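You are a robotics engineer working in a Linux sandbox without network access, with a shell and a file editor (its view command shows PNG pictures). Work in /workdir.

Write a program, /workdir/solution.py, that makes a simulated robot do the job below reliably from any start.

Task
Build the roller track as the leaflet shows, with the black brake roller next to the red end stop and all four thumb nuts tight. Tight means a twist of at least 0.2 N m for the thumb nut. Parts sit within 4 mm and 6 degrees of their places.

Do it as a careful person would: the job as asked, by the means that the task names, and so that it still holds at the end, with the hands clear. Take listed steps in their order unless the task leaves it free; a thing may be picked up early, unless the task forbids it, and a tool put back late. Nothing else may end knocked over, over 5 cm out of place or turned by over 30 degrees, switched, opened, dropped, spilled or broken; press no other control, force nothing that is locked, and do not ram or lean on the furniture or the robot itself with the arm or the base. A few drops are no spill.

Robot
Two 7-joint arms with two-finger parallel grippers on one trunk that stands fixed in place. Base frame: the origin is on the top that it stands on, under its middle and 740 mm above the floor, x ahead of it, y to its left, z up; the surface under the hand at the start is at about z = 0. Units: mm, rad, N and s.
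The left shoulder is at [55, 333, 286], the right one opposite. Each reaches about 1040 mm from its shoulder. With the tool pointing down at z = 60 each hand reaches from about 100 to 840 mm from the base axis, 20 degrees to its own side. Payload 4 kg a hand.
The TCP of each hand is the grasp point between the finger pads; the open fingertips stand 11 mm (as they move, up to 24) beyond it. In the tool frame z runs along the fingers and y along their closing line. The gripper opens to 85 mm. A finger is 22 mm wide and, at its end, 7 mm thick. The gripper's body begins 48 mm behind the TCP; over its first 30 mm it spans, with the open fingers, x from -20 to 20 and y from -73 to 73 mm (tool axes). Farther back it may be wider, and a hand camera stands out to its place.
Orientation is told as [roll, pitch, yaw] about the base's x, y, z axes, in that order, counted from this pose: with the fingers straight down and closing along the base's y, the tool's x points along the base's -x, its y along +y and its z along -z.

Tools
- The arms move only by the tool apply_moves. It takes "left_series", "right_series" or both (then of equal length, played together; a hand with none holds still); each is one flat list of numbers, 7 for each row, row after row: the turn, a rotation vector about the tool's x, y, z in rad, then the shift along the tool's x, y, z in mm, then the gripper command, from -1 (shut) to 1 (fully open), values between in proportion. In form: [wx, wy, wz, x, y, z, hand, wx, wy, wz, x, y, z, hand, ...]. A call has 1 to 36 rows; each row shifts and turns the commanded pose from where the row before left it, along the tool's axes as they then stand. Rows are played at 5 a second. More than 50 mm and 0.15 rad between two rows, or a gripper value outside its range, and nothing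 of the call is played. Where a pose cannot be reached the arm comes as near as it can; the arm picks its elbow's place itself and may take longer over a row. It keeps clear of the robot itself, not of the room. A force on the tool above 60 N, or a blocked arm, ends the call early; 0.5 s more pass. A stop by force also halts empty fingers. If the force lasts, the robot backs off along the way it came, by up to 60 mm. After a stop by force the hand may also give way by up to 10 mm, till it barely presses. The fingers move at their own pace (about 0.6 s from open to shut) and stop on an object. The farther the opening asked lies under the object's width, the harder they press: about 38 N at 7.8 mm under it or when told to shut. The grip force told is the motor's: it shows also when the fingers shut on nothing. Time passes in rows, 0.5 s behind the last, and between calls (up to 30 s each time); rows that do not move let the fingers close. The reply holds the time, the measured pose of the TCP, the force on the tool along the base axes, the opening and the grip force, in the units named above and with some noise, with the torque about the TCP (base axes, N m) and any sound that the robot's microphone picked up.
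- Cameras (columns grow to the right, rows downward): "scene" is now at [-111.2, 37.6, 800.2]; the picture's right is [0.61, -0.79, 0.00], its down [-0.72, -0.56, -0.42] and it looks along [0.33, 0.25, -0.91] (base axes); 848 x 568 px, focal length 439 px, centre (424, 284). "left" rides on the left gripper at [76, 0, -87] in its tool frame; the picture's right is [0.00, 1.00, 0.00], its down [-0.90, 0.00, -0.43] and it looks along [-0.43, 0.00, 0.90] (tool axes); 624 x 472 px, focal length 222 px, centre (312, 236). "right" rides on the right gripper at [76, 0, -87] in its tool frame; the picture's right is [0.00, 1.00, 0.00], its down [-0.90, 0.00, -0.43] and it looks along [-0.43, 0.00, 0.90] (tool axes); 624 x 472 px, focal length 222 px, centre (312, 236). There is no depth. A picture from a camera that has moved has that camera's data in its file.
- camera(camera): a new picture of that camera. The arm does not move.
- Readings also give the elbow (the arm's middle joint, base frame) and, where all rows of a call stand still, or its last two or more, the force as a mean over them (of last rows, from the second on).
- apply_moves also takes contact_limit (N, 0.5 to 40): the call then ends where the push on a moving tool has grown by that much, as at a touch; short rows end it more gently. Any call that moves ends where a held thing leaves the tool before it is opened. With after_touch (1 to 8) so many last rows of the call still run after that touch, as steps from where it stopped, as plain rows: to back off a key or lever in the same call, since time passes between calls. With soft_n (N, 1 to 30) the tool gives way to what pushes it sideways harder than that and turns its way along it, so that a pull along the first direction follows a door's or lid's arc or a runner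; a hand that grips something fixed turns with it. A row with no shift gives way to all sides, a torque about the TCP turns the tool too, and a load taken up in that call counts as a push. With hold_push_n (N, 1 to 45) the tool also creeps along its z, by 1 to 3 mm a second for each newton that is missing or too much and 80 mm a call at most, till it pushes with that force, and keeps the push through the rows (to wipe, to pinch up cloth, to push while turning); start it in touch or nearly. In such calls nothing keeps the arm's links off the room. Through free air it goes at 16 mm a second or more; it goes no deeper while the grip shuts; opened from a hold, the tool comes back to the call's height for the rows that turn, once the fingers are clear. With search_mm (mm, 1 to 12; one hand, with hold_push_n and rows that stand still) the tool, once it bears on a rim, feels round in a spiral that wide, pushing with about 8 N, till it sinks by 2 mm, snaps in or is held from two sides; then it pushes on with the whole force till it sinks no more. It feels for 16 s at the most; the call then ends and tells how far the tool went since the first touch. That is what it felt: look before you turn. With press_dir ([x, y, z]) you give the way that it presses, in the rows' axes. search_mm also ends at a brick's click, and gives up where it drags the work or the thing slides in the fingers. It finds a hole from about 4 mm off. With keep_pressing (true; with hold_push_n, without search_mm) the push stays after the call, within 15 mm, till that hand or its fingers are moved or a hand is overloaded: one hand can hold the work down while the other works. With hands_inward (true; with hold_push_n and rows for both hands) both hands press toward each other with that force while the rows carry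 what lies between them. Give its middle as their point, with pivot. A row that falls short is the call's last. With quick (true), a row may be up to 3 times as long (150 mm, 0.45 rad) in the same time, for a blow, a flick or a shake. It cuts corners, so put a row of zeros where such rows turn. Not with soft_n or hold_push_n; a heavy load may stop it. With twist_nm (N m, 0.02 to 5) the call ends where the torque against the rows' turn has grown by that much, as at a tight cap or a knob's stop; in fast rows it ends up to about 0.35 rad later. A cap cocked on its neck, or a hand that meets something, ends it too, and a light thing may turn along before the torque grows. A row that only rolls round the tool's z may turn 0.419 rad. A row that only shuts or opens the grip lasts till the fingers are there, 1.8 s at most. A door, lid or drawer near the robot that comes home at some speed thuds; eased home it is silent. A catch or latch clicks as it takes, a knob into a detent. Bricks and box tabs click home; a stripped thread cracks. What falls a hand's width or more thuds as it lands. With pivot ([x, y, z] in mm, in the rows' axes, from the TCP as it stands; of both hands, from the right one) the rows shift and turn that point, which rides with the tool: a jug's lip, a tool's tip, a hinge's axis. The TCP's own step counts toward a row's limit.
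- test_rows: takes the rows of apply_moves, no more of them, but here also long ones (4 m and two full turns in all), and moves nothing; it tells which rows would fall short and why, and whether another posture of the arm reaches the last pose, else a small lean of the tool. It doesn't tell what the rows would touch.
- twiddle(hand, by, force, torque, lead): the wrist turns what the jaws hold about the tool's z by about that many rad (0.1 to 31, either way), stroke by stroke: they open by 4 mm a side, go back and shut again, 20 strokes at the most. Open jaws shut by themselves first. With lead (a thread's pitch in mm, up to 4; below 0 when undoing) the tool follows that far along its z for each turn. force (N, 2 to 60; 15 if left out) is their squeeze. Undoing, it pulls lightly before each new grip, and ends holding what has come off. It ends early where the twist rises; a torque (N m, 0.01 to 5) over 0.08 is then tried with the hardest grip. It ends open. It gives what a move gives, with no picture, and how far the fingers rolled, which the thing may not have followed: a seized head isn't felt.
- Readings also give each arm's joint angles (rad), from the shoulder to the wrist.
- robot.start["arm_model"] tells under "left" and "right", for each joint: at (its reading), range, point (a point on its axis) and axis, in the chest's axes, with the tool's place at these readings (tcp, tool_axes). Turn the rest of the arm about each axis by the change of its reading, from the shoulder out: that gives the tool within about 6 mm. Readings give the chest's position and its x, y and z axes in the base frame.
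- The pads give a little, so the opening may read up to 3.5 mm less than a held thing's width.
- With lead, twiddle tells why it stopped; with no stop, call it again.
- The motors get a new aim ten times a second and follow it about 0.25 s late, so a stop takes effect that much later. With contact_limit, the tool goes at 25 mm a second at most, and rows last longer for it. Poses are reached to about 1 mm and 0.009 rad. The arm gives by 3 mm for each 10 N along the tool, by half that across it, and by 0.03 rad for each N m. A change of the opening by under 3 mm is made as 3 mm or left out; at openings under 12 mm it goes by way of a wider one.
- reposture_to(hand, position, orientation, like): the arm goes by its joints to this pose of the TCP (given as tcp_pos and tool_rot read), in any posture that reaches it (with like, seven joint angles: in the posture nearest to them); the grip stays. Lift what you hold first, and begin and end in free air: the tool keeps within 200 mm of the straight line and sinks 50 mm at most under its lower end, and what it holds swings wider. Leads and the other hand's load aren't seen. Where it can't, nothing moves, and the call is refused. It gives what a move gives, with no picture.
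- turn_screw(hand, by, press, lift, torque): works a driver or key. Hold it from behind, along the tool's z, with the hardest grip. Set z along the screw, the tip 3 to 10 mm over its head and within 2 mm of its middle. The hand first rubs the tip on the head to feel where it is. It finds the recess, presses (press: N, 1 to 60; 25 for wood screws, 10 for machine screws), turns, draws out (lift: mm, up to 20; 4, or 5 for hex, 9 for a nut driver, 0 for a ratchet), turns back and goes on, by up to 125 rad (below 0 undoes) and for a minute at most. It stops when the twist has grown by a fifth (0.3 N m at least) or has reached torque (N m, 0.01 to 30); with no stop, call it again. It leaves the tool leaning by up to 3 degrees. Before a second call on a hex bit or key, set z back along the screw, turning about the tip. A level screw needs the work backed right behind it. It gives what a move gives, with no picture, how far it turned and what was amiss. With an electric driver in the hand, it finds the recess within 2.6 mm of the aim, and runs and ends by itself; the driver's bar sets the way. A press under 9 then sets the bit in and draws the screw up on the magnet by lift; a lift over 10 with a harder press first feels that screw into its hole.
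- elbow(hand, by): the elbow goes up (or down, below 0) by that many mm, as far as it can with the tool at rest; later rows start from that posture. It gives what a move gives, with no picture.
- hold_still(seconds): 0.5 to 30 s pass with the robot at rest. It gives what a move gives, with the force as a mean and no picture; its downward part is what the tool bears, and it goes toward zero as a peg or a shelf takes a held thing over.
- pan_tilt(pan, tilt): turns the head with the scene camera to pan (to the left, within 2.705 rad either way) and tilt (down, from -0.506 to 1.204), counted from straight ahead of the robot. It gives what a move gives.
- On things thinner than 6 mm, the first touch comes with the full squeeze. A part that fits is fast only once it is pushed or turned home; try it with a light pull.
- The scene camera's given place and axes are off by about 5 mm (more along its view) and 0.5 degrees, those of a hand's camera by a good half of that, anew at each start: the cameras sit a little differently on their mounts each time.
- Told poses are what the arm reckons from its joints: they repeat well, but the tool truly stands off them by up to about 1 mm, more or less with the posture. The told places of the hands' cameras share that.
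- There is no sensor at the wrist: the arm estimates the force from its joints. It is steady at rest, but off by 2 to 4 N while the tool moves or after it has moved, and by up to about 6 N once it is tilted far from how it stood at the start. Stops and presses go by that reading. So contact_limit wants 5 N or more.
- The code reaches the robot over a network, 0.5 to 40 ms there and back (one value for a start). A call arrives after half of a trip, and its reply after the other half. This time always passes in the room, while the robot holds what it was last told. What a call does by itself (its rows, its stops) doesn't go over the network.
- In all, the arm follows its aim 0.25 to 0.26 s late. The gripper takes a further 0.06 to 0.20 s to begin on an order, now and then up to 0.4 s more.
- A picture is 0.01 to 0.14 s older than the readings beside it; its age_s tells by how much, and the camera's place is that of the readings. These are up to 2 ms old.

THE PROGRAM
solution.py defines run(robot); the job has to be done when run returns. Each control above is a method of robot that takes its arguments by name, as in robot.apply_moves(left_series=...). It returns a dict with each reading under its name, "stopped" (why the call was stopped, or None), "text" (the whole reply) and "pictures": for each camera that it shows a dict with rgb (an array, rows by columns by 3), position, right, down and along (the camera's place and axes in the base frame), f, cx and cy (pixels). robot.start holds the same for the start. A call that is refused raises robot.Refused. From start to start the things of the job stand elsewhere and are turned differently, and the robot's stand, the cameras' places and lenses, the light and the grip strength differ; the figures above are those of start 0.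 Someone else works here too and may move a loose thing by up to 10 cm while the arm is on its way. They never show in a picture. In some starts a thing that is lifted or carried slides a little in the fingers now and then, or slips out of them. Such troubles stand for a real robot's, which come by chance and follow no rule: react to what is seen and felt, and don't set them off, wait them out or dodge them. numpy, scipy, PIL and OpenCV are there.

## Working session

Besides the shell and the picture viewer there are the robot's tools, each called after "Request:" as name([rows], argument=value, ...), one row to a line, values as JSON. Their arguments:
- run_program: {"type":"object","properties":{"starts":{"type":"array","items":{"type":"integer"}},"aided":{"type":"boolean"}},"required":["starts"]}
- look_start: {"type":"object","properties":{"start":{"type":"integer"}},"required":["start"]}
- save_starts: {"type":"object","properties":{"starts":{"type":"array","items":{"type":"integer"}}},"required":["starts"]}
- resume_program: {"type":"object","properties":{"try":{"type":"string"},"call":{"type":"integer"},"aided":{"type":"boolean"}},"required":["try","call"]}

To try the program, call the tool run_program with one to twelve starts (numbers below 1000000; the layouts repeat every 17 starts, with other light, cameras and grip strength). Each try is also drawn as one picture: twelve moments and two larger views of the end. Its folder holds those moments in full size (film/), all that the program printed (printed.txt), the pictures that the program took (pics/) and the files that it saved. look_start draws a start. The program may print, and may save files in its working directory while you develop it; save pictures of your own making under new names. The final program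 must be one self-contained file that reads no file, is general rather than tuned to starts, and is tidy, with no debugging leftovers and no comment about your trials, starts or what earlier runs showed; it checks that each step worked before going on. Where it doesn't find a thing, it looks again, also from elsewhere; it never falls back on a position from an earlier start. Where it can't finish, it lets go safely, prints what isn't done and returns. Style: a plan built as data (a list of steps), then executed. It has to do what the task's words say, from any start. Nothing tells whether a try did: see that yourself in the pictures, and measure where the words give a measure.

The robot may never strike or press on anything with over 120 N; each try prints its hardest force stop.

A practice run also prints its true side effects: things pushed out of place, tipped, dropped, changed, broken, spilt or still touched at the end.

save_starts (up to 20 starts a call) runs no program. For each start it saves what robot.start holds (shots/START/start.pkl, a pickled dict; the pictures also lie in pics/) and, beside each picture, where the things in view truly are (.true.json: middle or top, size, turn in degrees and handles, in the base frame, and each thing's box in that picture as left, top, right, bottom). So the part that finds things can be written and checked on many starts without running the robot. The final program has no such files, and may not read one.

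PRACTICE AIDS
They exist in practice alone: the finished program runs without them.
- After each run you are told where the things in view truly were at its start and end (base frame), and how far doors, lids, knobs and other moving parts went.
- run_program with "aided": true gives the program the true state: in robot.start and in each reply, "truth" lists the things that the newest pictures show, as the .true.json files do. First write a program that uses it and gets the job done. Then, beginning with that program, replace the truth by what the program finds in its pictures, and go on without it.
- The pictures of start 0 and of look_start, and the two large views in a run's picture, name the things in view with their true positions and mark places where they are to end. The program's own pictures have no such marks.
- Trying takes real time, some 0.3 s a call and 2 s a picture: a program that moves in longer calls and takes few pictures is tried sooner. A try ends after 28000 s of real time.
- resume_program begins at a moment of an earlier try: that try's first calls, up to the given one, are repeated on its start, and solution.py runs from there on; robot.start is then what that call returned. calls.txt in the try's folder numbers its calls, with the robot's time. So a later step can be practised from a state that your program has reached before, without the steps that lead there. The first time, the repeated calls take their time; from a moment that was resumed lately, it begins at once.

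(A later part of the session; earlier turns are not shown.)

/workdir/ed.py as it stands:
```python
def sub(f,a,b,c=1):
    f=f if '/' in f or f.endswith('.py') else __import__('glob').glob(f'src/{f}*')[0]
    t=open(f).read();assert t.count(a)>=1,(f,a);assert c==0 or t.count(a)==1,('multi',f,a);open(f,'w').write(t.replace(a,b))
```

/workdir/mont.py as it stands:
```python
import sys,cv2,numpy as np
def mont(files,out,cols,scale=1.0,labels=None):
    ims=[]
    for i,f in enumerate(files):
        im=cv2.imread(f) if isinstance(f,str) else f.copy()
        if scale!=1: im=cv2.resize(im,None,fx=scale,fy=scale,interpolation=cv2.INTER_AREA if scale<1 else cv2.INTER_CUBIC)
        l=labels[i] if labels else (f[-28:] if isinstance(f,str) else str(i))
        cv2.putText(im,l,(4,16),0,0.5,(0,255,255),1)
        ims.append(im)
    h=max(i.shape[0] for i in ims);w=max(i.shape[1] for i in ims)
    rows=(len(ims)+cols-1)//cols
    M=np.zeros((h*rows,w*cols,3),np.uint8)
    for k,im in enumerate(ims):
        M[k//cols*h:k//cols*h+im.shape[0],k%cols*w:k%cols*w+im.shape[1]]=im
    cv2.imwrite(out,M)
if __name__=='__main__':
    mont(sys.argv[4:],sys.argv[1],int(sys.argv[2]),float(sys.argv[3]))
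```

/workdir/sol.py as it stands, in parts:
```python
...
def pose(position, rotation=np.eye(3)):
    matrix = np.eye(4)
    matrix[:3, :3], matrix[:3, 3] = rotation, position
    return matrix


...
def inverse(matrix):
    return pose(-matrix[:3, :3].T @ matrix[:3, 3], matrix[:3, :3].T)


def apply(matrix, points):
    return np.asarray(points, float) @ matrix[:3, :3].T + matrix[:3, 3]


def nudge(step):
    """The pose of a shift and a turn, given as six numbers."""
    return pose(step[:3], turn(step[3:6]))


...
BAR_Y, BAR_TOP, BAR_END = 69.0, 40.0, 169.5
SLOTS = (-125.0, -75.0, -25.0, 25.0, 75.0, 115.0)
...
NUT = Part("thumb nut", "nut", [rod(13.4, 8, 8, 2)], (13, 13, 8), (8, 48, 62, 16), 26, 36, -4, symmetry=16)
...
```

```bash
cd /workdir; sed -n 400,800p src/60_job.py
```

```text
                    moves.append(replace(move, cost=move.cost + 3 * overhang, relay=True))
        return moves

    def sweeps(self, part, lying, _):
        """Ways to push a nut out from between the ends of the bars. The hand leans away from the nearer stud."""
        x, y, _ = apply(inverse(self.frame), lying[:3, 3])
        behind = SLOTS[5] + 25 if x > 0 else SLOTS[0] - 28
        tips = self.frame @ nudge([behind, 0.8 * np.clip(y, -48, 48), 10, y / 130, 0, 0])
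        goal = pose(self.frame[:3, 0] * (np.sign(x) * (BAR_END + 45) - behind)) @ lying
        moves = []
        for arm, yaw in product(self.arms, (0, np.pi)):
            grip = inverse(lying) @ tips @ tool_pose(0, 0, finger_tip(0), yaw)
            tools = np.array([lying, goal, lifted(part, lying), lifted(part, goal)]) @ grip
            cost = 2 + effort(arm, self.room, tools, hand_spheres(30)).max() + self.distance_cost(arm, tools)[0]
            moves += [Move(cost, arm, part, lying, goal, grip, sweep=True)] * int(np.isfinite(cost))
        return moves

    def choose(self, pieces, goal):
        """The best move that the robot can make with any of the pieces. What lies on the frame comes first."""
        for usual in (self.moves, self.relays):
            moves = []
            for piece in pieces:
                part = piece.part
                kinds = [self.rightings if part.tipped else self.exchanges if part.upright else usual]
                if self.in_pocket(part, piece.pose):
                    kinds = [self.sweeps] + kinds * (part is NUT)
                bonus = 3 * piece.quality + 5 * self.on_frame(piece.pose, part.half[0])
                moves += [replace(move, cost=move.cost - bonus)
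                          for ways in kinds for move in ways(part, piece.pose, goal)]
            for move in sorted(moves, key=lambda move: move.cost)[:12]:
                self.use(move.arm)
                pick, put = (lifted(move.part, placed) @ move.grip for placed in (move.lying, move.goal))
                if move.arm.can_pass([pick, move.lying @ move.grip, pick, put, move.goal @ move.grip]) and (
                        move.taking is None or self.other(move.arm).can_pass([move.goal @ move.taking], later=True)):
                    self.move = move
                    return move
        return None

    # ------------------------------------------------------------ handling parts

    def approach(self, part, goal):
        """Bring a hand over a part, and measure the part from there."""
        pictures, fresh = self.pictures(), None
        for _ in range(30):
            view = fresh or next(pictures, None)
            if view is None:
                break
            pieces = self.find(part, view)
            if view is fresh:
                pieces = [piece for piece in pieces if piece.is_at(move.lying)] or pieces
            move = self.choose(pieces, goal)
            if move is None:
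                fresh = None
                continue
            arm, kind = move.arm, move.part
            over = above(move.lying @ move.grip, kind.opening)
            for older in self.views:
                older.outdated.append(move.lying)
            measured = view is fresh and apart(view.tool, over) < 25 and angle_between(view.tool, over) < 0.3
            arm.opening = kind.opening
            if arm.parked or not measured:
                self.travel(arm, over)
            if measured:
                return move
            fresh = self.look(arm, part in self.upset or self.on_frame(move.lying, kind.half[0]))
        raise Trouble(f"no {part.name} found within reach")

    def sidestep(self, part, lying):
        """How far the fingers keep off a roller's middle, to pass a close neighbour."""
        if part not in ROLLERS:
            return 0.0
        pieces = [piece for kind in ROLLERS for piece in self.find(kind, self.views[0])]
        others = [apply(inverse(lying), piece.pose[:3, 3]) for piece in pieces]
        return -1.6 * np.sign(sum(np.sign(y) for x, y, _ in others if abs(x) < 60 and 20 < abs(y) < 41))

    def pick(self, move):
        """Grip a part, and see where along it the fingers have closed."""
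        arm, part = move.arm, move.part
        grip = move.lying @ flat_pose(0, self.sidestep(part, move.lying), 0) @ move.grip
        arm.settle(raised(grip, part.half[2] - part.tip_level + 12), 0.9 if part in ROLLERS else 1.8)
        arm.reach_down(grip[2, 3])
        arm.grip(0)
        if not arm.holds(part):
            raise Trouble(f"the fingers did not get the {part.name}")
        along, _, up = apply(move.grip @ inverse(arm.tool), move.lying[:3, 3])
        arm.load = part, inverse(move.grip) @ flat_pose(along, 0, up)
        if part.tipped:    # down here its outline is lost in the hand's shadow
            return
        self.measure_load(arm, arm.look(), [1.5, 0.4, 0.3, 0.002, 0.004, 0.003], min(part.half[0], 110))
        if apart(arm.tool @ arm.load[1], move.lying) > 15:
            self.release(arm, part.opening)
            raise Trouble(f"the {part.name} no longer lies where it was seen")

    @staticmethod
    def measure_load(arm, view, spread=(1.0, 0.4, 1.5, 0.003, 0.02, 0.003), reach=45):
        """Update how the part sits in the fingers. A large slide or turn needs clear evidence."""
        part, hold = arm.load
        expected = view.tool @ hold
        best, share = fit(view, part.model, expected, spread, (5, 3, 2, 2))
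        guesses = [] if NUT in (part, part.upright) else [slid(view, part, expected, reach)]
        if share < 0.5:
            guesses += [expected @ nudge([slide, 0, drop, 0, tilt, 0])
                        for slide, drop, tilt in product((0, -8, 8), (0, -6), (0, -0.15, 0.15))]
        for guess in guesses:
            placed, other = fit(view, part.model, guess, [4, 0.4, 3, 0.003, 0.05, 0.003], (10, 6, 3, 2))
            if other > share + 0.12 or np.linalg.norm((guess - expected)[:3, 3]) > 8 and other > share + 0.02:
                best, share = placed, other
        if share < 0.3:
            raise Trouble(f"the {part.name} is not in the fingers as it should be")
        arm.load = part, inverse(view.tool) @ best

    def insert(self, step, move):
        """Carry the part over its seat, measure both in one picture, and set it in."""
        arm, part = move.arm, step.part
        turned = inverse(self.frame @ flat_pose(*step.seat)) @ move.goal
        outward = self.frame[:3, 1] * np.sign(step.seat[1]) * (part is RAIL)
        hover = pose(-24 * outward) @ lifted(part, move.goal) @ flat_pose(22 * (part is NUT), 0, 0)
        lead = (STUD_TOP if part in (RAIL, NUT) else BAR_TOP) + part.half[2] + 7 - step.seat[2]
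        ends = np.outer((-1, 1), [{RAIL: STUD_X, NUT: 0}.get(part, BAR_Y), 0, 0]) - UP * part.half[2]
        for _ in range(3):
            if self.on_frame(arm.tool) and arm.is_caught():
                return
            self.travel(arm, hover @ inverse(arm.load[1]))
            view = arm.look()
            self.measure_load(arm, view)
            hold = arm.load[1]
            seat = self.seat_in(view, step, [(part.body, view.tool @ hold)]) @ turned @ inverse(hold)
            if np.isinf(effort(arm, self.room, seat[None], hand_spheres(part.opening))[0]):
                break
            arm.settle(raised(seat, lead), 0.6, apply(hold, ends))
            arm.sink(seat[2, 3])
            if part is RAIL and arm.tool[2, 3] < seat[2, 3] + 8:
                arm.jiggle()
            if not arm.holds(part):
                break
            if arm.tool[2, 3] < seat[2, 3] + (3.5 if part in (RAIL, NUT) else 7) and apart(arm.tool, seat) < 4:
                return
        if not (arm.holds(part) and self.on_frame(arm.tool) and arm.is_caught()):
            raise Trouble(f"the {part.name} did not go into its seat")

    def hand_over(self, move):
        """Pass a fallen part to the other hand, which gets it upright, and lay it down again."""
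        giver, taker, part = move.arm, self.other(move.arm), move.part
        self.travel(giver, move.goal @ inverse(giver.load[1]))
        self.measure_load(giver, giver.look())
        grip = giver.tool @ giver.load[1] @ move.taking
        taker.opening = part.upright.opening + 12
        self.travel(taker, grip @ STAND_OFF)
        if not taker.ease(grip):
            taker.grip(0)
        leaving = giver if taker.holds(part.upright) else taker
        taker.load = part.upright, inverse(move.taking) @ ON_SIDE
        leaving.load = None
        leaving.grip(part.opening if leaving is giver else part.upright.opening + 12)
        self.arm = self.other(leaving)
        leaving.line(leaving.aim @ STAND_OFF)
        self.recover()

    def sweep(self, move):
        """Push a nut out of the frame with shut fingers."""
        arm, start = move.arm, move.lying @ move.grip
        arm.grip(0)
        arm.settle(raised(start, 62), 1.2)
        arm.lower(start[2, 3])
        arm.press(between(arm.aim, move.goal @ inverse(move.lying) @ arm.aim, 5.0))
        arm.line(raised(arm.aim, 65))
        self.release(arm, move.part.opening)

    def set_down(self, arm, spot):
        """Lay the part on the table."""
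        self.travel(arm, lifted(arm.load[0], spot) @ inverse(arm.load[1]))
        with suppress(Trouble):
            self.measure_load(arm, arm.look())
        arm.ease(raised(spot, -2) @ inverse(arm.load[1]))

    def release(self, arm, opening, in_depth=False):
        """Let go, rise and look at the place."""
        arm.load = None
        arm.grip(opening)
        arm.line(above(arm.aim, opening), 20)
        return self.look(arm, in_depth)

    def recover(self):
        """After trouble: empty the hand with care, and see how things stand."""
        arm = self.arm
        if arm is None or arm.parked:
            return
        with suppress(Trouble):
            self.use(arm)
        if arm.load is not None and arm.holds(arm.load[0]):
            part, hold = arm.load
            placed = arm.aim @ hold
            yaws = heading(placed) + np.array([0, -0.8, 0.8, 1.6])
            spots = list(islice(self.free_spots(part, placed[:3, 3], yaws), 400))
            costs = [effort(arm, self.room, [spot, lifted(part, spot)] @ inverse(hold), arm.spheres).max()
                     + row_count(arm.polar_now(), arm.polar([spot] @ inverse(hold))[0]) / 30 for spot in spots]
            for index in np.argsort(costs)[:np.isfinite(costs).sum()][:15:5]:
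                with suppress(Trouble, self.robot.Refused):
                    self.set_down(arm, spots[index])
                    break
            if arm.holds(part):
                arm.ease(raised(arm.aim, part.half[2] - (arm.aim @ hold)[2, 3] - 2))
        self.release(arm, max(arm.width + 7, 34))

    # ------------------------------------------------------------ the plan's actions

    def survey(self, _):
        """Find the frame, the wall and the leaflet."""
        if self.views:
            pan, tilt = self.robot.start["head pan, tilt"]
            self.robot.pan_tilt(pan=pan + 0.35 * (-1) ** len(self.views), tilt=min(tilt, 1.1))
            self.look_from_head()
        else:
            for view in [arm.first_view for arm in self.arms] + [View(self.robot.start["pictures"]["scene"])]:
                self.keep(view)
        score, frame = search_frame(self.views)
        if score < 0.4:
            raise Trouble("the frame is not in view")
        self.room.find_wall(frame)
        self.frame = flat_pose(*frame[:3, 3], heading(self.room.wall) - ACROSS)
        behind = TABLE.inside(self.frame @ flat_pose(0, 195, 0), 400, 135)
        score, self.room.leaflet = search_leaflet(self.views, TABLE, behind, self.frame, heading(self.room.wall))
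        if score < 0.45:
            raise Trouble("the leaflet is not in view")

    def calibrate(self, _):
        """Let each hand see the frame from several sides; that measures the frame and the hand's camera."""
        tops = apply(self.frame, np.vstack(FRAME_TOPS))
        views = {}
        for arm in reversed(self.arms):
            self.use(arm)
            arm.opening, arm.mount, views[arm] = 85, MOUNT, []
            for spin in sorted((0.9, 2.4, 3.9, 5.4), reverse=bool(arm.polar_now()[3] > np.pi)):
                cost, tool = self.viewpoint(arm, tops, 150, (spin - 0.3, spin, spin + 0.3))
                if cost < 7:
                    self.travel(arm, tool)
                    views[arm].append(arm.look())
        frame, doubt = self.frame, 20.0
        for arm in sorted(self.arms, key=lambda arm: np.linalg.norm(arm.shoulder - frame[:3, 3])):
            shifts = (0, -9, 9, -18, 18) if doubt > 1 else (0,)    # one edge of a slot can pass for the other
            results = [calibrate(views[arm], frame @ flat_pose(shift, 0, 0), doubt) for shift in shifts]
            error, measured, share = max(results, key=lambda result: result[2])
            if share < 0.45:
                raise Trouble("the frame was not seen well")
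            arm.mount = MOUNT @ error
            for view in views[arm]:
                view.camera = view.tool @ arm.mount
                del view.free
            frame, doubt = levelled(measured), 0.7
        views = sum(views.values(), [])
        self.frame = frame if stop_end_votes(views, frame) > 0 else frame @ flat_pose(0, 0, 0, np.pi)
        leaflet = self.room.leaflet
        window = Window(*leaflet[:2, 3], 300, 300, 2.5)
        score, place = search_leaflet(views, window, window.inside(leaflet, 40, 40), frame, heading(leaflet))
        self.room.leaflet = place if score > 0.6 else leaflet
        for view in views:
            self.room.note(view)
        self.views.appendleft(views[-1])

    def fit(self, step):
        """Take a part to its seat, by way of a spot on the table if no hand reaches both."""
        part, goal = step.part, self.frame @ flat_pose(*step.seat)
        for _ in range(6):
            move = self.approach(part, goal)
            if move.sweep:
                self.sweep(move)
                continue
            placed = self.seated(step, self.views[0]) if overlap(part, move.lying, goal) else None
            if placed is None:
                self.pick(move)
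                if move.taking is not None:
                    self.hand_over(move)
                    continue
                if move.relay:
                    self.set_down(move.arm, move.goal)
                    self.release(move.arm, move.part.opening)
                    continue
                self.insert(step, move)
                placed = self.seated(step, self.release(move.arm, part.opening, part is RAIL))
            if placed is not None:
                self.fitted[step] = placed
                return
            break
        raise Trouble(f"the {part.name} is not in its seat")

    def wrenches(self, stud):
        """For each hand and lean, the ranges of yaws in which it can turn a nut, each with its worth."""
        backs = grid((-7, 0, 7), np.array([-1, 1]) * (NUT.opening / 2 + 15), [finger_tip(NUT.opening) - 6])
        for arm, lean in product(self.arms, (0, -0.3, 0.3, -0.42, 0.42)):
            grip = NUT.grip(0, lean)
            room_for_elbow = self.room.to_wall(np.array([arm.shoulder, (arm.shoulder + stud) / 2])).min()
            half = np.clip((room_for_elbow - 140) / 130, 1.2, 2.4)
            yaws = np.arctan2(*(stud - arm.shoulder)[1::-1]) + np.pi + np.arange(-half, half + 0.01, 0.1)
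            tools = np.array([flat_pose(*stud, yaw) @ grip for yaw in yaws])
            free = (arm.leeway(tools) > 0.05) & (self.room.clearance(tools, hand_spheres(NUT.opening)) > 12)
            x, y, _ = ride(inverse(self.frame) @ tools, backs).T
            past_stop = ((np.abs(x - SLOTS[5]) > STOP.half[1] + 3) | (np.abs(y) > STOP.half[0] + 3)).all(0)
            worth = (0.3 if lean else 1) * (1.5 if arm is self.arm else 1)
            for usable, share in ((free & past_stop, 1), (free, 0.05)):    # open fingers can brush the end stop
                for low, high in stretches(yaws, usable):
                    if high - low > 0.55:
                        yield share * worth * (high - low), Wrench(arm, stud, lean, low, high)

    def tighten(self, step):
        """Run a nut down and on past its seat, until the pads slip and the wrist feels it resist."""
        stud = apply(self.frame, [*step.seat[:2], NUT_TIGHT + 0.5])
        _, wrench = max(self.wrenches(stud), key=lambda way: way[0], default=(0, None))
        if wrench is None:
            raise Trouble("no hand can turn this nut")
        arm = wrench.arm
        self.use(arm)
        arm.opening = NUT.opening
        over = above(wrench.tool(wrench.yaw), NUT.opening)
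        if apart(arm.aim, over) > 8 or angle_between(arm.aim, over) > 0.1:
            self.travel(arm, over)
            self.look(arm)
        nut = self.seated(step, self.views[0])
        if nut is None:
            fitting = next(other for other in PLAN if other.seat == step.seat)
            self.fitted.pop(fitting, None)
            self.turned[step.seat] = 0.0
            self.fit(fitting)
            raise Trouble("the nut had left its stud")
        wrench.put_on(nut)
        for _ in range(4):    # the thread may take only after some turns
            goal = max(THREAD + OVERRUN, self.turned[step.seat] + 2 * np.pi)
            while self.turned[step.seat] < goal:
                self.turned[step.seat] += wrench.turn(goal + 0.3 - self.turned[step.seat])
            tight = wrench.meets_resistance()
            if tight:
                break
        wrench.turn(1.5)    # a stop by twist eases back a little, so a plain stroke comes last
        if self.seated(step, self.release(arm, NUT.opening)) is None or not tight:
            raise Trouble("the nut is not tight")

    def inspect(self, _):
        """See that all parts are still in their seats."""
        unseen = list(self.fitted)
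        for target in (None, *unseen):
            if target is None:
                view = self.look_at(self.frame[:3, 3], 120, 190)
            elif target in unseen:
                view = self.look_at(self.fitted[target][:3, 3], 40, 150)
            else:
                continue
            unseen = [step for step in unseen if view is None or self.seated(step, view) is None]
        if unseen:
            raise Trouble("not confirmed: " + ", ".join(step.text for step in unseen))

    def leave(self):
        for arm in sorted(self.arms, key=lambda arm: arm is not self.arm):
            with suppress(Trouble):
                self.park(arm)

    def carry_out(self, step):
        """Try a step several times. Returns whether it is done."""
        for _ in range(1 if step.action == "inspect" else ATTEMPTS):
            self.move = None
            try:
                getattr(self, step.action)(step)
                return True
            except (Trouble, self.robot.Refused) as trouble:
                print(f"{step.text}: {trouble}")
                self.upset.add(step.part)
                self.failed += [self.move] if self.move else []
            with suppress(Trouble, self.robot.Refused):
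                self.recover()
        return False


def overlap(part, a, b):
    """Whether two poses of a part can only be the same piece."""
    along, across = np.abs(apply(inverse(b), a[:3, 3])[:2])
    return along < 1.2 * part.half[0] and across < part.half[1] + 6


def stretches(values, chosen):
    """The first and the last value of each unbroken run of chosen ones."""
    changes = np.flatnonzero(np.diff(np.concatenate([[0], chosen, [0]])))
    return zip(values[changes[::2]], values[changes[1::2] - 1])


def run(robot):
    job = Job(robot)
    left_to_do = list(PLAN)
    while left_to_do and job.carry_out(left_to_do[0]):
        left_to_do.pop(0)
    if job.frame is not None:
        job.leave()
    print("Not done: " + "; ".join(step.text for step in left_to_do) if left_to_do else "The track is built.")
```

```bash
cd /workdir; cat src/30_search.py src/40_fit.py; cat x10.py _spots.py; cat res.py build.py
```

```text
# ---------------------------------------------------------------- coarse search in plan

class Window:
    """A rectangle of the table, cut into cells; rows are x and columns y."""

    def __init__(self, x, y, half_x, half_y, cell=4.0):
        self.cell = cell
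        self.xs, self.ys = np.arange(x - half_x, x + half_x, cell), np.arange(y - half_y, y + half_y, cell)
        self.points = grid(self.xs, self.ys, [0]).reshape(len(self.xs), len(self.ys), 3)

    def show(self, view, image, z):
        """The image as seen from above on the level z."""
        return view.sample(image * view.free, view.project(self.points + UP * z))

    def values(self, cells, points):
        index = np.round((points[..., :2] - self.points[0, 0, :2]) / self.cell).astype(int)
        return cells[np.clip(index[..., 0], 0, len(self.xs) - 1), np.clip(index[..., 1], 0, len(self.ys) - 1)]

    def inside(self, placed, half_x, half_y):
        local = np.abs(apply(inverse(placed), self.points))
        return (local[..., 0] < half_x) & (local[..., 1] < half_y)

    def pale(self, views, z):
        """One where the views show something pale, minus one where they show the mat."""
        seen = sum(self.show(view, np.ones(view.shape, np.float32), z) for view in views)
        return sum(self.show(view, view.metal - view.mat, z) for view in views) / np.maximum(seen, 1)

    def best_places(self, cells, pattern, yaws, count=1, spacing=30.0, allowed=True):
        """Slide and turn a pattern, a list of (points, weight), over a map. Returns (score, pose) pairs."""
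        reach = int(max(np.hypot(*points[:, :2].T).max() for points, _ in pattern) / self.cell) + 2
        best = np.full(cells.shape, -9.0, np.float32)
        best_yaw = np.zeros_like(best)
        for yaw in yaws:
            kernel = np.zeros((2 * reach + 1,) * 2, np.float32)
            for points, weight in pattern:
                index = np.round(apply(flat_pose(0, 0, 0, yaw), points)[:, :2] / self.cell).astype(int) + reach
                np.add.at(kernel, tuple(index.T), weight / len(points))
            score = cv2.filter2D(cells, -1, kernel, borderType=cv2.BORDER_CONSTANT)
            best_yaw[score > best] = yaw
            best = np.maximum(best, score)
        best, places = np.where(allowed, best, -9), []
        for _ in range(count):
            i, j = np.unravel_index(best.argmax(), best.shape)
            places.append((float(best[i, j]), flat_pose(self.xs[i], self.ys[j], 0, float(best_yaw[i, j]))))
            best[self.inside(places[-1][1], *np.broadcast_to(spacing, 2))] = -9
        return places


TABLE = Window(350, 100, 550, 1000)


def search_frame(views):
    along = np.arange(-165, 166, 3)
    bars = grid(along, (-75, -69, -63, 63, 69, 75), [0])
    beside = np.vstack([grid(along, (-96, -90, 90, 96), [0]), grid(along[14:-14], (-44, -38, 38, 44), [0]),
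                        grid((-190, -184, 184, 190), np.arange(-78, 79, 3), [0])])
    pattern = [(bars, 0.5), (beside, -0.5)]
    return TABLE.best_places(TABLE.pale(views, BAR_TOP), pattern, np.radians(np.arange(0, 180, 2)))[0]


def search_leaflet(views, window, allowed, frame, back):
    """The score and the pose of the middle of the leaflet's lower edge. back: bearing of the wall."""
    along = np.arange(-205, 206, 4)
    pattern = [(grid((4, 10, 16, 30), along, [0]), 0.4), (grid((-16, -10, -4), along, [0]), -0.4),
               (grid((4, 10), (-202, -196, -190, 190, 196, 202), [0]), 0.1),
               (grid((0, 6), (-232, -226, -220, 220, 226, 232), [0]), -0.1)]
    pale = window.pale(views, 0) * ~window.inside(frame, 180, 88)
    return window.best_places(pale, pattern, back + np.radians(np.arange(-30, 31, 2)), allowed=allowed)[0]


def search_nuts(view):
    """Likely places of nuts as (score, pose): they show as a brass spot within a grey ring."""
    _, _, stats, centres = cv2.connectedComponentsWithStats((view.brass * view.free > 0.4).astype(np.uint8))
    tops = view.on_level(centres[1:][stats[1:, cv2.CC_STAT_AREA] >= 4], 2 * NUT.half[2])
    grey = view.nut * view.free
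    places = [(view.values(grey, top + rod(10.5, 0, 0, 2)).mean(), flat_pose(*top[:2], NUT.half[2])) for top in tops]
    return sorted(places, key=lambda place: -place[0])[:8]


def search_fallen_nuts(view, level):
    """Likely places of nuts in any position as (score, pose): dark patches of the right size, by the mat."""
    brass, places = view.brass * (1 - cv2.erode(view.yellow, np.ones((5, 5)))), []
    for dark in (view.dark, view.black, view.black * (view.tones[2] < -0.8)):
        patches = (np.maximum(dark, brass) * view.free > 0.5).astype(np.uint8)
        patches = cv2.morphologyEx(patches, cv2.MORPH_OPEN, np.ones((3, 3)))
        _, _, stats, centres = cv2.connectedComponentsWithStats(patches)
        middles = view.on_level(centres[1:], level)
        scale = view.focal / apply(inverse(view.camera), middles)[:, 2]
        areas, spans = stats[1:, cv2.CC_STAT_AREA] / scale ** 2, stats[1:, 2:4].max(1) / scale
        for middle in middles[(areas > 250) & (areas < 1100) & (spans < 48)]:
            if all(apart(pose(middle), place) > 8 for _, place in places):
                ring = middle + rod(25, 0, 0, 2)
                places.append((view.values(view.mat + 0.5 * view.metal, ring).mean(), pose(middle)))
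    return places


def search_part(view, part, window, allowed):
    """Likely places of a long part as (score, pose), the best first. allowed: the cells where it may lie."""
    level = part.levels[0]
    colour = window.show(view, view.colour(part.colour), level)
    cells = np.where(allowed, colour / np.maximum(colour + window.show(view, view.mat, level), 0.8), 0)
    length, width, _ = part.half
    along, across = np.arange(-length + 4, length - 3, 2.0), np.linspace(-0.6, 0.6, 5) * width
    ends = np.outer((-1, 1), length + np.array([14, 19])).ravel()
    sides = np.outer((-1, 1), width + np.array([6] if part in ROLLERS else [13, 17])).ravel()
    pattern = [(grid(along, across, [0]), 1.0), (grid(ends, across, [0]), -0.4), (grid(along, sides, [0]), -0.6)]
    yaws = np.arange(0, np.pi, min(0.1, 6 / length))
    places = window.best_places(cells.astype(np.float32), pattern, yaws, 8, (1.6 * length, width + 10))
    return [(score, raised(place, level)) for score, place in places]


# ---------------------------------------------------------------- fitting outlines

def hulls_of(view, solids, placed, camera=None):
    """For each convex solid in front of the camera: its outline's corners in the model and in pixels."""
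    to_camera = inverse(view.camera if camera is None else camera) @ placed
    for solid in solids:
        if apply(to_camera, solid)[:, 2].min() > 15:
            pixels = view.project(apply(placed, solid), camera)
            order = cv2.convexHull(pixels.astype(np.float32), returnPoints=False)[:, 0]
            yield solid[order], pixels[order]


def silhouette(view, things, grow=0):
    """Mask of (solids, pose) pairs."""
    mask = np.zeros(view.shape, np.float32)
    for solids, placed in things:
        for _, pixels in hulls_of(view, solids, placed):
            cv2.fillConvexPoly(mask, np.round(np.clip(pixels, -9999, 9999) * 8).astype(np.int32), 1, shift=3)
    return cv2.dilate(mask, np.ones((2 * grow + 1,) * 2, np.uint8)) if grow else mask


def outline(view, solids, placed, clear, spacing=3.0):
    """Points along the visible outline of a model, with their outward normals in the picture."""
    hulls = list(hulls_of(view, solids, placed))
    points, normals, owners = [np.zeros((0, 3))], [np.zeros((0, 2))], [np.zeros(0, int)]
    for index, (corners, pixels) in enumerate(hulls):
        sides = np.roll(pixels, -1, 0) - pixels
        lengths = np.hypot(*sides.T) + 1e-9
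        marks = np.concatenate([[0], np.cumsum(lengths)])
        at = np.arange(spacing / 2, marks[-1], max(spacing, marks[-1] / 600))
        side = np.searchsorted(marks, at) - 1
        share = ((at - marks[side]) / lengths[side])[:, None]
        points.append(corners[side] * (1 - share) + np.roll(corners, -1, 0)[side] * share)
        normals.append(sides[side, ::-1] * [1, -1] / lengths[side, None])
        owners.append(np.full(len(at), index))
    points, normals, owners = map(np.concatenate, (points, normals, owners))
    if not len(points):
        return points, normals
    at = view.project(apply(placed, points))
    keep = view.sample(clear, at[None])[0] > 0.99
    keep &= (at > 4).all(1) & (at < np.array(view.shape[::-1]) - 5).all(1)
    for index, (_, pixels) in enumerate(hulls):
        sides = np.roll(pixels, -1, 0) - pixels
        outward = sides[:, ::-1] * [1, -1] / (np.hypot(*sides.T)[:, None] + 1e-9)
        covered = ((at + normals) @ outward.T - (pixels * outward).sum(1)).max(1) < 0
        keep &= ~covered | (owners == index)
    return points[keep], normals[keep]


class Edges:
    """Where the outline of a model was met in one picture."""

    def __init__(self, view, solids, placed, colour, reach, hidden=None):
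        clear = view.free if hidden is None else view.free * (1 - hidden)
        clear = cv2.erode(clear, np.ones((5, 5), np.uint8))
        points, normals = outline(view, solids, placed, clear)
        self.view, self.expected = view, len(points)
        self.points, self.normals, self.targets = points, normals, normals
        if not len(points):
            return
        steps = np.arange(-reach - 2.5, reach + 2.6, 0.5)
        pixels = view.project(apply(placed, points))
        lines = pixels[:, None] + steps[None, :, None] * normals[:, None]
        tint = view.sample(view.smooth, lines)
        slope = view.contrast(colour, tint[:, 4:-6], tint[:, 6:-4])
        member, shown = view.sample(view.colour(colour), lines), view.sample(clear, lines)
        inside, outside = member[:, 1:-9], member[:, 9:-1]
        score = np.sqrt(slope) * inside * (1 - outside * (0.6 if colour == "metal" else 1.0)) * shown[:, 5:-5]
        score *= 1 - 0.4 * (steps[5:-5] / reach) ** 2
        rows, best = np.arange(len(points)), score.argmax(1)
        good = score[rows, best] > 0.9
        last = slope.shape[1] - 2
        for _ in range(2):
            best = np.clip(best, 1, last)
            best = best + np.stack([slope[rows, best + k] for k in (-1, 0, 1)]).argmax(0) - 1
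        best = np.clip(best, 1, last)
        left, middle, right = (slope[rows, best + k] for k in (-1, 0, 1))
        fine = np.clip(0.5 * (left - right) / np.minimum(left - 2 * middle + right, -1e-6), -1, 1)
        found = pixels + (steps[5:-5][best] + 0.5 * fine)[:, None] * normals
        self.points, self.normals, self.targets = points[good], normals[good], found[good]

    def misfit(self, placed, camera=None):
        return ((self.view.project(apply(placed, self.points), camera) - self.targets) * self.normals).sum(1)

    def hits(self, placed, camera=None):
        return int((np.abs(self.misfit(placed, camera)) < 1.0).sum())


def solve(misfit, spread, start, scale, worth=150):
    """Robust least squares for parameters that are expected within spread of zero.

    Neighbouring edge points share their errors, so all together count as worth points at most."""
    x = np.array(start, float) / spread
    for _ in range(5):
        residual = misfit(x * spread)
        slopes = np.stack([misfit((x + 1e-3 * unit) * spread) - residual for unit in np.eye(len(x))], 1) / 1e-3
        weight = worth / max(worth, len(residual)) / (1 + (residual / scale) ** 2) ** 1.5
        x -= np.linalg.solve((slopes.T * weight) @ slopes + np.eye(len(x)), slopes.T @ (weight * residual) + x)
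    return x * spread


def fit(view, model, guess, spread, reaches=(8, 5, 3, 2), hidden=()):
    """Refine a pose. spread: six expected errors in the model's axes; hidden: (solids, pose) in the way.

    Returns the pose, and the share of its visible outline that the pictures bear out."""
    spread = np.maximum(spread, 1e-5)
    layers = [(sight, silhouette(sight, hidden, 1), *layer)
              for sight in view.sights for layer in model(apply(inverse(guess), sight.camera[:3, 3]))]
    step, edges = np.zeros(6), []
    for reach in reaches:
        placed = guess @ nudge(step)
        edges = [Edges(sight, solids, placed, colour, reach, np.maximum(covered, silhouette(sight, [(before, placed)])))
                 for sight, covered, colour, solids, before in layers]
        step = solve(lambda x: np.concatenate([e.misfit(guess @ nudge(x)) for e in edges]), spread, step, reach / 3)
    placed = guess @ nudge(step)
    return placed, sum(e.hits(placed) for e in edges) / (8 + sum(e.expected for e in edges))


def slid(view, part, placed, reach):
    """Slide a long part along itself to where its shape covers the most of its colour, with the least beside it."""
    colour = view.colour(part.colour)
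    inside, beside = (colour - 0.5) * view.free, colour * view.free

    def score(moved):
        _, solids, before = part.model(apply(inverse(moved), view.camera[:3, 3]))[0]
        shape = silhouette(view, [(solids, moved)])
        flanks = silhouette(view, [(solids, moved @ flat_pose(0, side * part.half[1], 0)) for side in (-0.5, 0.5)])
        return np.vdot(shape > silhouette(view, [(before, moved)]), inside) - np.vdot(flanks > shape, beside)

    poses = [placed @ flat_pose(shift, 0, 0) for shift in sorted(np.arange(-reach, reach + 1, 3.0), key=abs)]
    scores = np.array([score(moved) for moved in poses])
    return poses[np.argmax(scores > scores.max() - 0.005 * abs(scores.max()) - 1)]


def filling(view, part, placed, hidden=()):
    """How much of the part's visible shape has its colour."""
    filled, area = 0.0, 3.0
    for sight in view.sights:
        shape = silhouette(sight, [(part.solids, placed)]) * sight.free * (1 - silhouette(sight, hidden))
        colour = sight.colour(part.colour)
        if NUT in (part, part.upright):
            colour = colour - 3 * sight.brass if part is UPSIDE_DOWN else np.maximum(colour, sight.brass)
        filled, area = filled + (shape * colour).sum(), area + shape.sum()
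    return float(filled / area)


def stop_end_votes(views, frame):
    """Above zero if the narrow last tooth is at the frame's +x end."""
    votes = 0.0
    for view in views:
        slope = np.hypot(*[np.linalg.norm(np.gradient(view.smooth, axis=k), axis=2) for k in (0, 1)])
        for x, sign in ((109.8, 1), (-130.2, 1), (-109.8, -1), (130.2, -1)):
            for y in (-BAR_Y, BAR_Y):
                points = apply(frame, grid(x + np.arange(-1.5, 1.6, 0.5), y + np.arange(-6, 7, 2), [BAR_TOP]))
                if view.values(view.free, points).min() > 0.9:
                    votes += sign * (np.log(2 + view.values(slope, points).reshape(7, 7).mean(1).max()) - 2)
    return votes


def calibrate(views, frame, doubt):
    """Find the error of a hand camera's mount together with the frame's pose, which is doubt mm off."""
    spread = np.array([4, 4, 7, 0.006, 0.006, 0.006, doubt, doubt, 0.3, 1e-4, 1e-4, doubt / 200]
                      + [0.3, 0.3, 0.3, 7e-4, 7e-4, 7e-4] * len(views))
    start = [view.camera for view in views]
    x, edges = np.zeros(len(spread)), []

    def cameras(x):
        return [camera @ nudge(x[:6]) @ nudge(x[12 + 6 * i:18 + 6 * i]) for i, camera in enumerate(start)]

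    def misfit(x):
        placed = frame @ nudge(x[6:12])
        return np.concatenate([e.misfit(placed, camera) for e, camera in zip(edges, cameras(x))])

    for reach in (10, 8, 5, 3, 2, 2):
        edges = [Edges(view, FRAME_TOPS, frame @ nudge(x[6:12]), "metal", reach) for view in views]
        x = solve(misfit, spread, x, reach / 3, 200 * len(views))
        for view, camera in zip(views, cameras(x)):
            view.camera = camera
    share = (np.abs(misfit(x)) < 1).sum() / max(1, sum(e.expected for e in edges))
    for view, camera in zip(views, start):
        view.camera = camera
    return nudge(x[:6]), frame @ nudge(x[6:12]), share


def experiment(job):
    job.upset=set();F=job.frame
    for step,spot in zip(PLAN[10:18:2],SPOTS):
        goal=F@flat_pose(*spot,62)
        move=job.approach(NUT,goal);job.pick(move);arm=move.arm
        job.travel(arm,lifted(NUT,move.goal)@move.grip);arm.grip(45);arm.load=None
        job.upset.add(NUT);job.recover();n0=job.robot.n
        def tr(): return [(apply(inverse(F),x['centre']).round(),x.get('tilt')) for x in job.robot.truth if x['name']=='thumb nut' and job.on_frame(flat_pose(*x['centre'])) and not any(apart(flat_pose(*x['centre']),p)<5 for p in job.fitted.values())]
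        print('DROP',spot,tr())
        try: ok=job.carry_out(step)
        except Exception as e: print(_tb.format_exc()[-400:]);return
        job.look_from_head();print('  ->',ok,job.robot.n-n0,'calls; left on frame',tr())
        if not ok: break
SPOTS=[(-160,40),(160,-40),(150,0),(-172,-45)]
"""res.py RUN START K [exp.py]: solution.py that resumes at plan step K"""
import sys,pickle,base64,zlib,subprocess,numpy as np,glob
r,s,k=map(int,sys.argv[1:4]);run=f'runs/{r:03d}_start{s}'
S=pickle.load(open(f'{run}/s{k:02d}.pkl','rb'));S['room']['bare']=(S['room']['bare']*255).astype(np.uint8)
st=pickle.load(open(f'shots/{s%17}/start.pkl','rb'))
pic={}
for f in sorted(glob.glob(run+'/c[0-9]*.pkl'))[:12]:
    c=pickle.load(open(f,'rb'))
    if c['cam']!='scene': pic[c['cam']]=({a:c[a] for a in ('position','right','down','along','f','cx','cy')},c['st'][c['cam']+'_tcp_pos'])
S['pic']=pic;S['arm_model']=st['arm_model'];S['k']=k
def plain(x):
    if isinstance(x,np.ndarray): return ('ND',x.tobytes(),str(x.dtype),x.shape)
    if isinstance(x,dict): return {a:plain(b) for a,b in x.items()}
    if isinstance(x,(list,tuple)): return [plain(b) for b in x]
    return x.item() if isinstance(x,np.generic) else x
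blob=base64.b64encode(zlib.compress(pickle.dumps(plain(S)))).decode()
open('_res.py','w').write(f'''import base64,zlib
def _un(x):
    if isinstance(x,tuple): return np.frombuffer(x[1],x[2]).reshape(x[3]).copy()
    if isinstance(x,dict): return {{a:_un(b) for a,b in x.items()}}
    return [_un(b) for b in x] if isinstance(x,list) else x
_S=_un(_pk.loads(zlib.decompress(base64.b64decode("{blob}"))))
def _run(r):
    r.start=dict(r.start);r.start['arm_model']=_S['arm_model']
    if 'left_tcp_pos' not in r.start: r.start.update(r.hold_still(seconds=0.5))
    r.start['pictures']={{h:dict(p,rgb=np.zeros((472,624,3))) for h,(p,t) in _S['pic'].items()}}
    job=Job(r);r.job=job
    for a,d in zip(job.arms,_S['arms']):
        a.mount,a.parked,a.opening=d['mount'],d['parked'],d['opening'];a.first_view=View(r.start['pictures'][a.name],_S['pic'][a.name][1],85)
        if a.name==_S['arm']: job.arm=a
    job.frame=_S['frame'];job.room.__dict__.update(_S['room']);job.room.bare=job.room.bare.astype(np.float32)/255
    job.fitted={{PLAN[i]:v for i,v in _S['fitted'].items()}}
    job.keep(job.arm.look());job.upset={{PLAN[_S['k']].part}}
    if 'experiment' in globals(): return experiment(job)
    for step in PLAN[_S['k']:]:
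        if not job.carry_out(step): print('FAILED',step.text);break
''')
subprocess.run(['python3','build.py','dev.py','_res.py']+sys.argv[4:]);print('resume at call',S['call'])
import glob,sys
t=''.join(open(f).read() for f in sorted(glob.glob('src/*.py'))).rstrip()+'\n'
open('sol.py','w').write(t)
if len(sys.argv)>1:
    open('solution.py','w').write(t+''.join('\n\n'+open(f).read() for f in sys.argv[1:] if f!='final'))
```

```bash
cd /workdir; cat ed.py; python3 - <<'E'
from ed import sub
sub('60','''        """Whether it is a nut that lies low between the ends of the bars, where the fingers have little room."""
        x, y, z = np.abs(apply(inverse(self.frame), placed[:3, 3]))
        return NUT in (part, part.upright) and 130 < x < BAR_END + 15 and y < BAR_Y - 14 and z < 30
''','''        """Whether it is a nut that lies low by the ends of the bars, where the fingers have little room."""
        x, y, z = np.abs(apply(inverse(self.frame), placed[:3, 3]))
        return NUT in (part, part.upright) and 130 < x < BAR_END + 32 and y < BAR_Y - 10 and z < 30
''')
sub('60','''        behind = SLOTS[5] + 25 if x > 0 else SLOTS[0] - 28
        tips = self.frame @ nudge([behind, 0.8 * np.clip(y, -48, 48), 10, y / 130, 0, 0])
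        goal = pose(self.frame[:3, 0] * (np.sign(x) * (BAR_END + 45) - behind)) @ lying
''','''        behind = max(x - 30, SLOTS[5] + 25) if x > 0 else min(x + 30, SLOTS[0] - 28)
        tips = self.frame @ nudge([behind, 0.8 * np.clip(y, -48, 48), 10, y / 130, 0, 0])
        goal = pose(self.frame[:3, 0] * (np.sign(x) * (BAR_END + 45) - behind)) @ lying
''')
E
ls runs | tail -8; cat dv.py
```

```text
def sub(f,a,b,c=1):
    f=f if '/' in f or f.endswith('.py') else __import__('glob').glob(f'src/{f}*')[0]
    t=open(f).read();assert t.count(a)>=1,(f,a);assert c==0 or t.count(a)==1,('multi',f,a);open(f,'w').write(t.replace(a,b))
041_start46
041_start51
041_start57
041_start74
042_start45
043_start45
044_start45
045_start45
from sol import *
import pickle,json,time,glob
from mont import mont
np.set_printoptions(precision=2,suppress=True,linewidth=200)
def L(f): return pickle.load(open(f,'rb'))
def LV(f,h,mount=MOUNT):
    c=L(f);return View(c,c['st'][h+'_tcp_pos'],c['st'][h+'_width'],mount)
def draw(v,things,box=None,s=2,grip=False,pts=()):
    im=cv2.resize(np.ascontiguousarray(v.rgb[...,::-1]).astype(np.uint8),None,fx=s,fy=s,interpolation=cv2.INTER_CUBIC)
    for solids,P in things:
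        p,n=outline(v,solids,P,v.free,2.5)
        if len(p):
            for q in v.project(apply(P,p)): cv2.circle(im,tuple(np.round((q+.5)*s-.5).astype(int)),0 if s<4 else 1,(255,0,255),-1)
    for q in pts: cv2.circle(im,tuple(np.round((np.array(q)+.5)*s-.5).astype(int)),1,(0,255,255),-1)
    if grip:
        c,_=cv2.findContours(cv2.resize(v.free,None,fx=s,fy=s,interpolation=0).astype(np.uint8),cv2.RETR_LIST,cv2.CHAIN_APPROX_NONE);cv2.drawContours(im,c,-1,(0,0,255),1)
    if box: im=im[box[1]*s:box[3]*s,box[0]*s:box[2]*s]
    return im
def p6(T): return np.r_[T[:3,3],1000*turn_vector(T[:3,:3])]
import os
def pics(run):
    run=glob.glob(f'runs/{run:03d}_*')[0] if isinstance(run,int) else run
    ks=sorted(glob.glob(run+'/c[0-9]*.pkl'));ps=sorted((p for p in glob.glob(run+'/pics/*.png') if not os.path.basename(p).startswith('000_')),key=lambda p:int(os.path.basename(p).split('_')[0]))
    return {int(os.path.basename(k)[1:5]):(k,p) for k,p in zip(ks,ps[len(ps)-len(ks):])}
def RV(run,n,mounts=None):
    k,p=pics(run)[n];c=L(k);c['rgb']=cv2.imread(p)[...,::-1];h=c['cam']
    if h=='scene': v=View(c)
    else: v=View(c,c['st'][h+'_tcp_pos'],c['st'][h+'_width'],mounts[h] if mounts else c.get('mount',MOUNT))
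    v.c=c;return v
def RUN(r,s): return f'runs/{r:03d}_start{s}'
PARTS={p.name:p for p in (ROLLER,BRAKE,STOP,RAIL,NUT)}
def TP(v,part):
    return [flat_pose(*x['centre'],np.radians(x['yaw'])+(np.pi/2 if part in(ROLLER,BRAKE,STOP) else 0)) for x in (v.c['truth'] or []) if x['name']==part.name]
def save(name,ims,cols=2):
    h=max(i.shape[0] for i in ims);w=max(i.shape[1] for i in ims);rows=-(-len(ims)//cols)
    o=np.zeros((rows*h,cols*w,3),np.uint8)
    for k,i in enumerate(ims):
        if i.ndim==2: i=np.repeat((np.clip(i,0,1)*255).astype(np.uint8)[...,None],3,2)
        o[k//cols*h:k//cols*h+i.shape[0],k%cols*w:k%cols*w+i.shape[1]]=i
    cv2.imwrite('v/'+name+'.png',o)
def crop(m,box,s): return cv2.resize(m[box[1]:box[3],box[0]:box[2]],None,fx=s,fy=s,interpolation=0)
def boxat(v,p,w=80,h=110):
    c=v.project(p).astype(int);x=int(np.clip(c[0]-w,0,v.shape[1]-2*w));y=int(np.clip(c[1]-h,0,v.shape[0]-2*h));return (x,y,x+2*w,y+2*h)
def fit_part(v,part,*a,**k): return fit(v,part.model,*a,**k)
def JOB(run,k):
    S=L(run+f'/s{k:02d}.pkl');J=Job.__new__(Job);J.frame=S['frame'];J.room=Room.__new__(Room);J.room.__dict__.update(S['room']);J.room.leaflet=S['room'].get('leaflet') if 'leaflet' in S['room'] else S['room']['leaflets'][0];J.fitted={PLAN[i]:v for i,v in S['fitted'].items()};J.upset=set();J.turned=defaultdict(float);return J
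def show(ps): return '; '.join(f"{p.quality:.2f} {'F%d '%np.degrees(p.part.tipped) if p.part.upright else ''}{p.pose[:3,3].round()} {np.degrees(heading(p.pose)):.0f}" for p in ps)
```

```bash
cd /workdir; echo 'SPOTS=[(160,-40),(150,0),(-172,-45),(0,95)]' > _spots.py; python3 res.py 41 45 10 x10.py _spots.py
```

```text
resume at call 171
```

Request:
resume_program(try="041_start45", call=171, aided=true)

```text
start 45: the program ran to its end; ended at 399 s after 160 calls; force stops 0; side effects: track nut1 is still touched; picture: runs/046_start45/film.png
truly, at the start (base frame, mm): track roller middle [382.0, 505.0, 22.0], turned 80.0 degrees; track roller middle [375.0, 463.0, 22.0], turned 80.0 degrees; track roller middle [360.0, 378.0, 22.0], turned 80.0 degrees; track roller middle [353.0, 336.0, 22.0], turned 80.0 degrees; brake roller middle [368.0, 426.0, 22.0], turned 80.0 degrees; end stop middle [393.0, -277.0, 26.0], turned -87.0 degrees; guide rail middle [345.0, -145.0, 16.0], turned -5.0 degrees; guide rail middle [379.0, -211.0, 16.0], turned 2.0 degrees; thumb nut middle [63.0, -101.0, 8.0], turned -158.0 degrees; thumb nut middle [71.0, -208.0, 8.0], turned -167.0 degrees; thumb nut middle [157.0, -234.0, 8.0], turned 103.0 degrees; thumb nut middle [185.0, -290.0, 8.0], turned -103.0 degrees; roller rest middle [368.0, 423.0, 6.0], turned -100.0 degrees; leaflet middle [592.0, 201.0, 133.0], turned -88.0 degrees; yellow route label middle [266.0, 756.0, 75.0], turned -90.0 degrees
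truly, at the end (base frame, mm): track roller middle [304.0, 95.0, 30.0], turned 90.0 degrees; track roller middle [306.0, 45.0, 30.0], turned 90.0 degrees; track roller middle [306.0, 145.0, 30.0], turned 90.0 degrees; track roller middle [306.0, 195.0, 30.0], turned 90.0 degrees; brake roller middle [305.0, -5.0, 30.0], turned 90.0 degrees; end stop middle [305.0, -45.0, 40.0], turned -90.0 degrees; guide rail middle [237.0, 70.0, 56.0], turned -90.0 degrees; guide rail middle [373.0, 70.0, 56.0], turned 90.0 degrees; thumb nut middle [472.0, 273.0, 8.0], turned 65.0 degrees; thumb nut middle [237.0, -82.0, 62.0], turned 84.0 degrees; thumb nut middle [237.0, 222.0, 62.0], turned -146.0 degrees; leaflet middle [592.0, 201.0, 133.0], turned -88.0 degrees; roller rest middle [368.0, 423.0, 6.0], turned -100.0 degrees; narrow label roll middle [405.0, -605.0, 37.0], turned 0.0 degrees; print head middle [305.0, -605.0, 19.0], turned -90.0 degrees; platen roller middle [229.0, -603.0, 17.0], turned 0.0 degrees
DROP (160, -40) [(array([161., -40.,  16.]), 0)]
  -> True 36 calls; left on frame [(array([178., -44.,   9.]), 10)]
DROP (150, 0) [(array([178., -44.,   9.]), 10), (array([150.,  -1.,  16.]), 0)]
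  -> True 23 calls; left on frame [(array([178., -44.,   9.]), 10)]
DROP (-172, -45) []
  -> True 21 calls; left on frame []
 try: _run(r)
         ~~~~^^^
  File "solution.py", line 1976, in _run
    if 'experiment' in globals(): return experiment(job)
                                         ~~~~~~~~~~^^^^^
  File "solution.py", line 1985, in experiment
    move=job.approach(NUT,goal);job.pick(move);arm=move.arm
                                ~~~~~~~~^^^^^^
  File "solution.py", line 1565, in pick
    arm.reach_down(grip[2, 3])
    ~~~~~~~~~~~~~~^^^^^^^^^^^^
  File "solution.py", line 875, in reach_down
    raise Trouble("the fingers came down on something")
<run_path>.Trouble: the fingers came down on something
```

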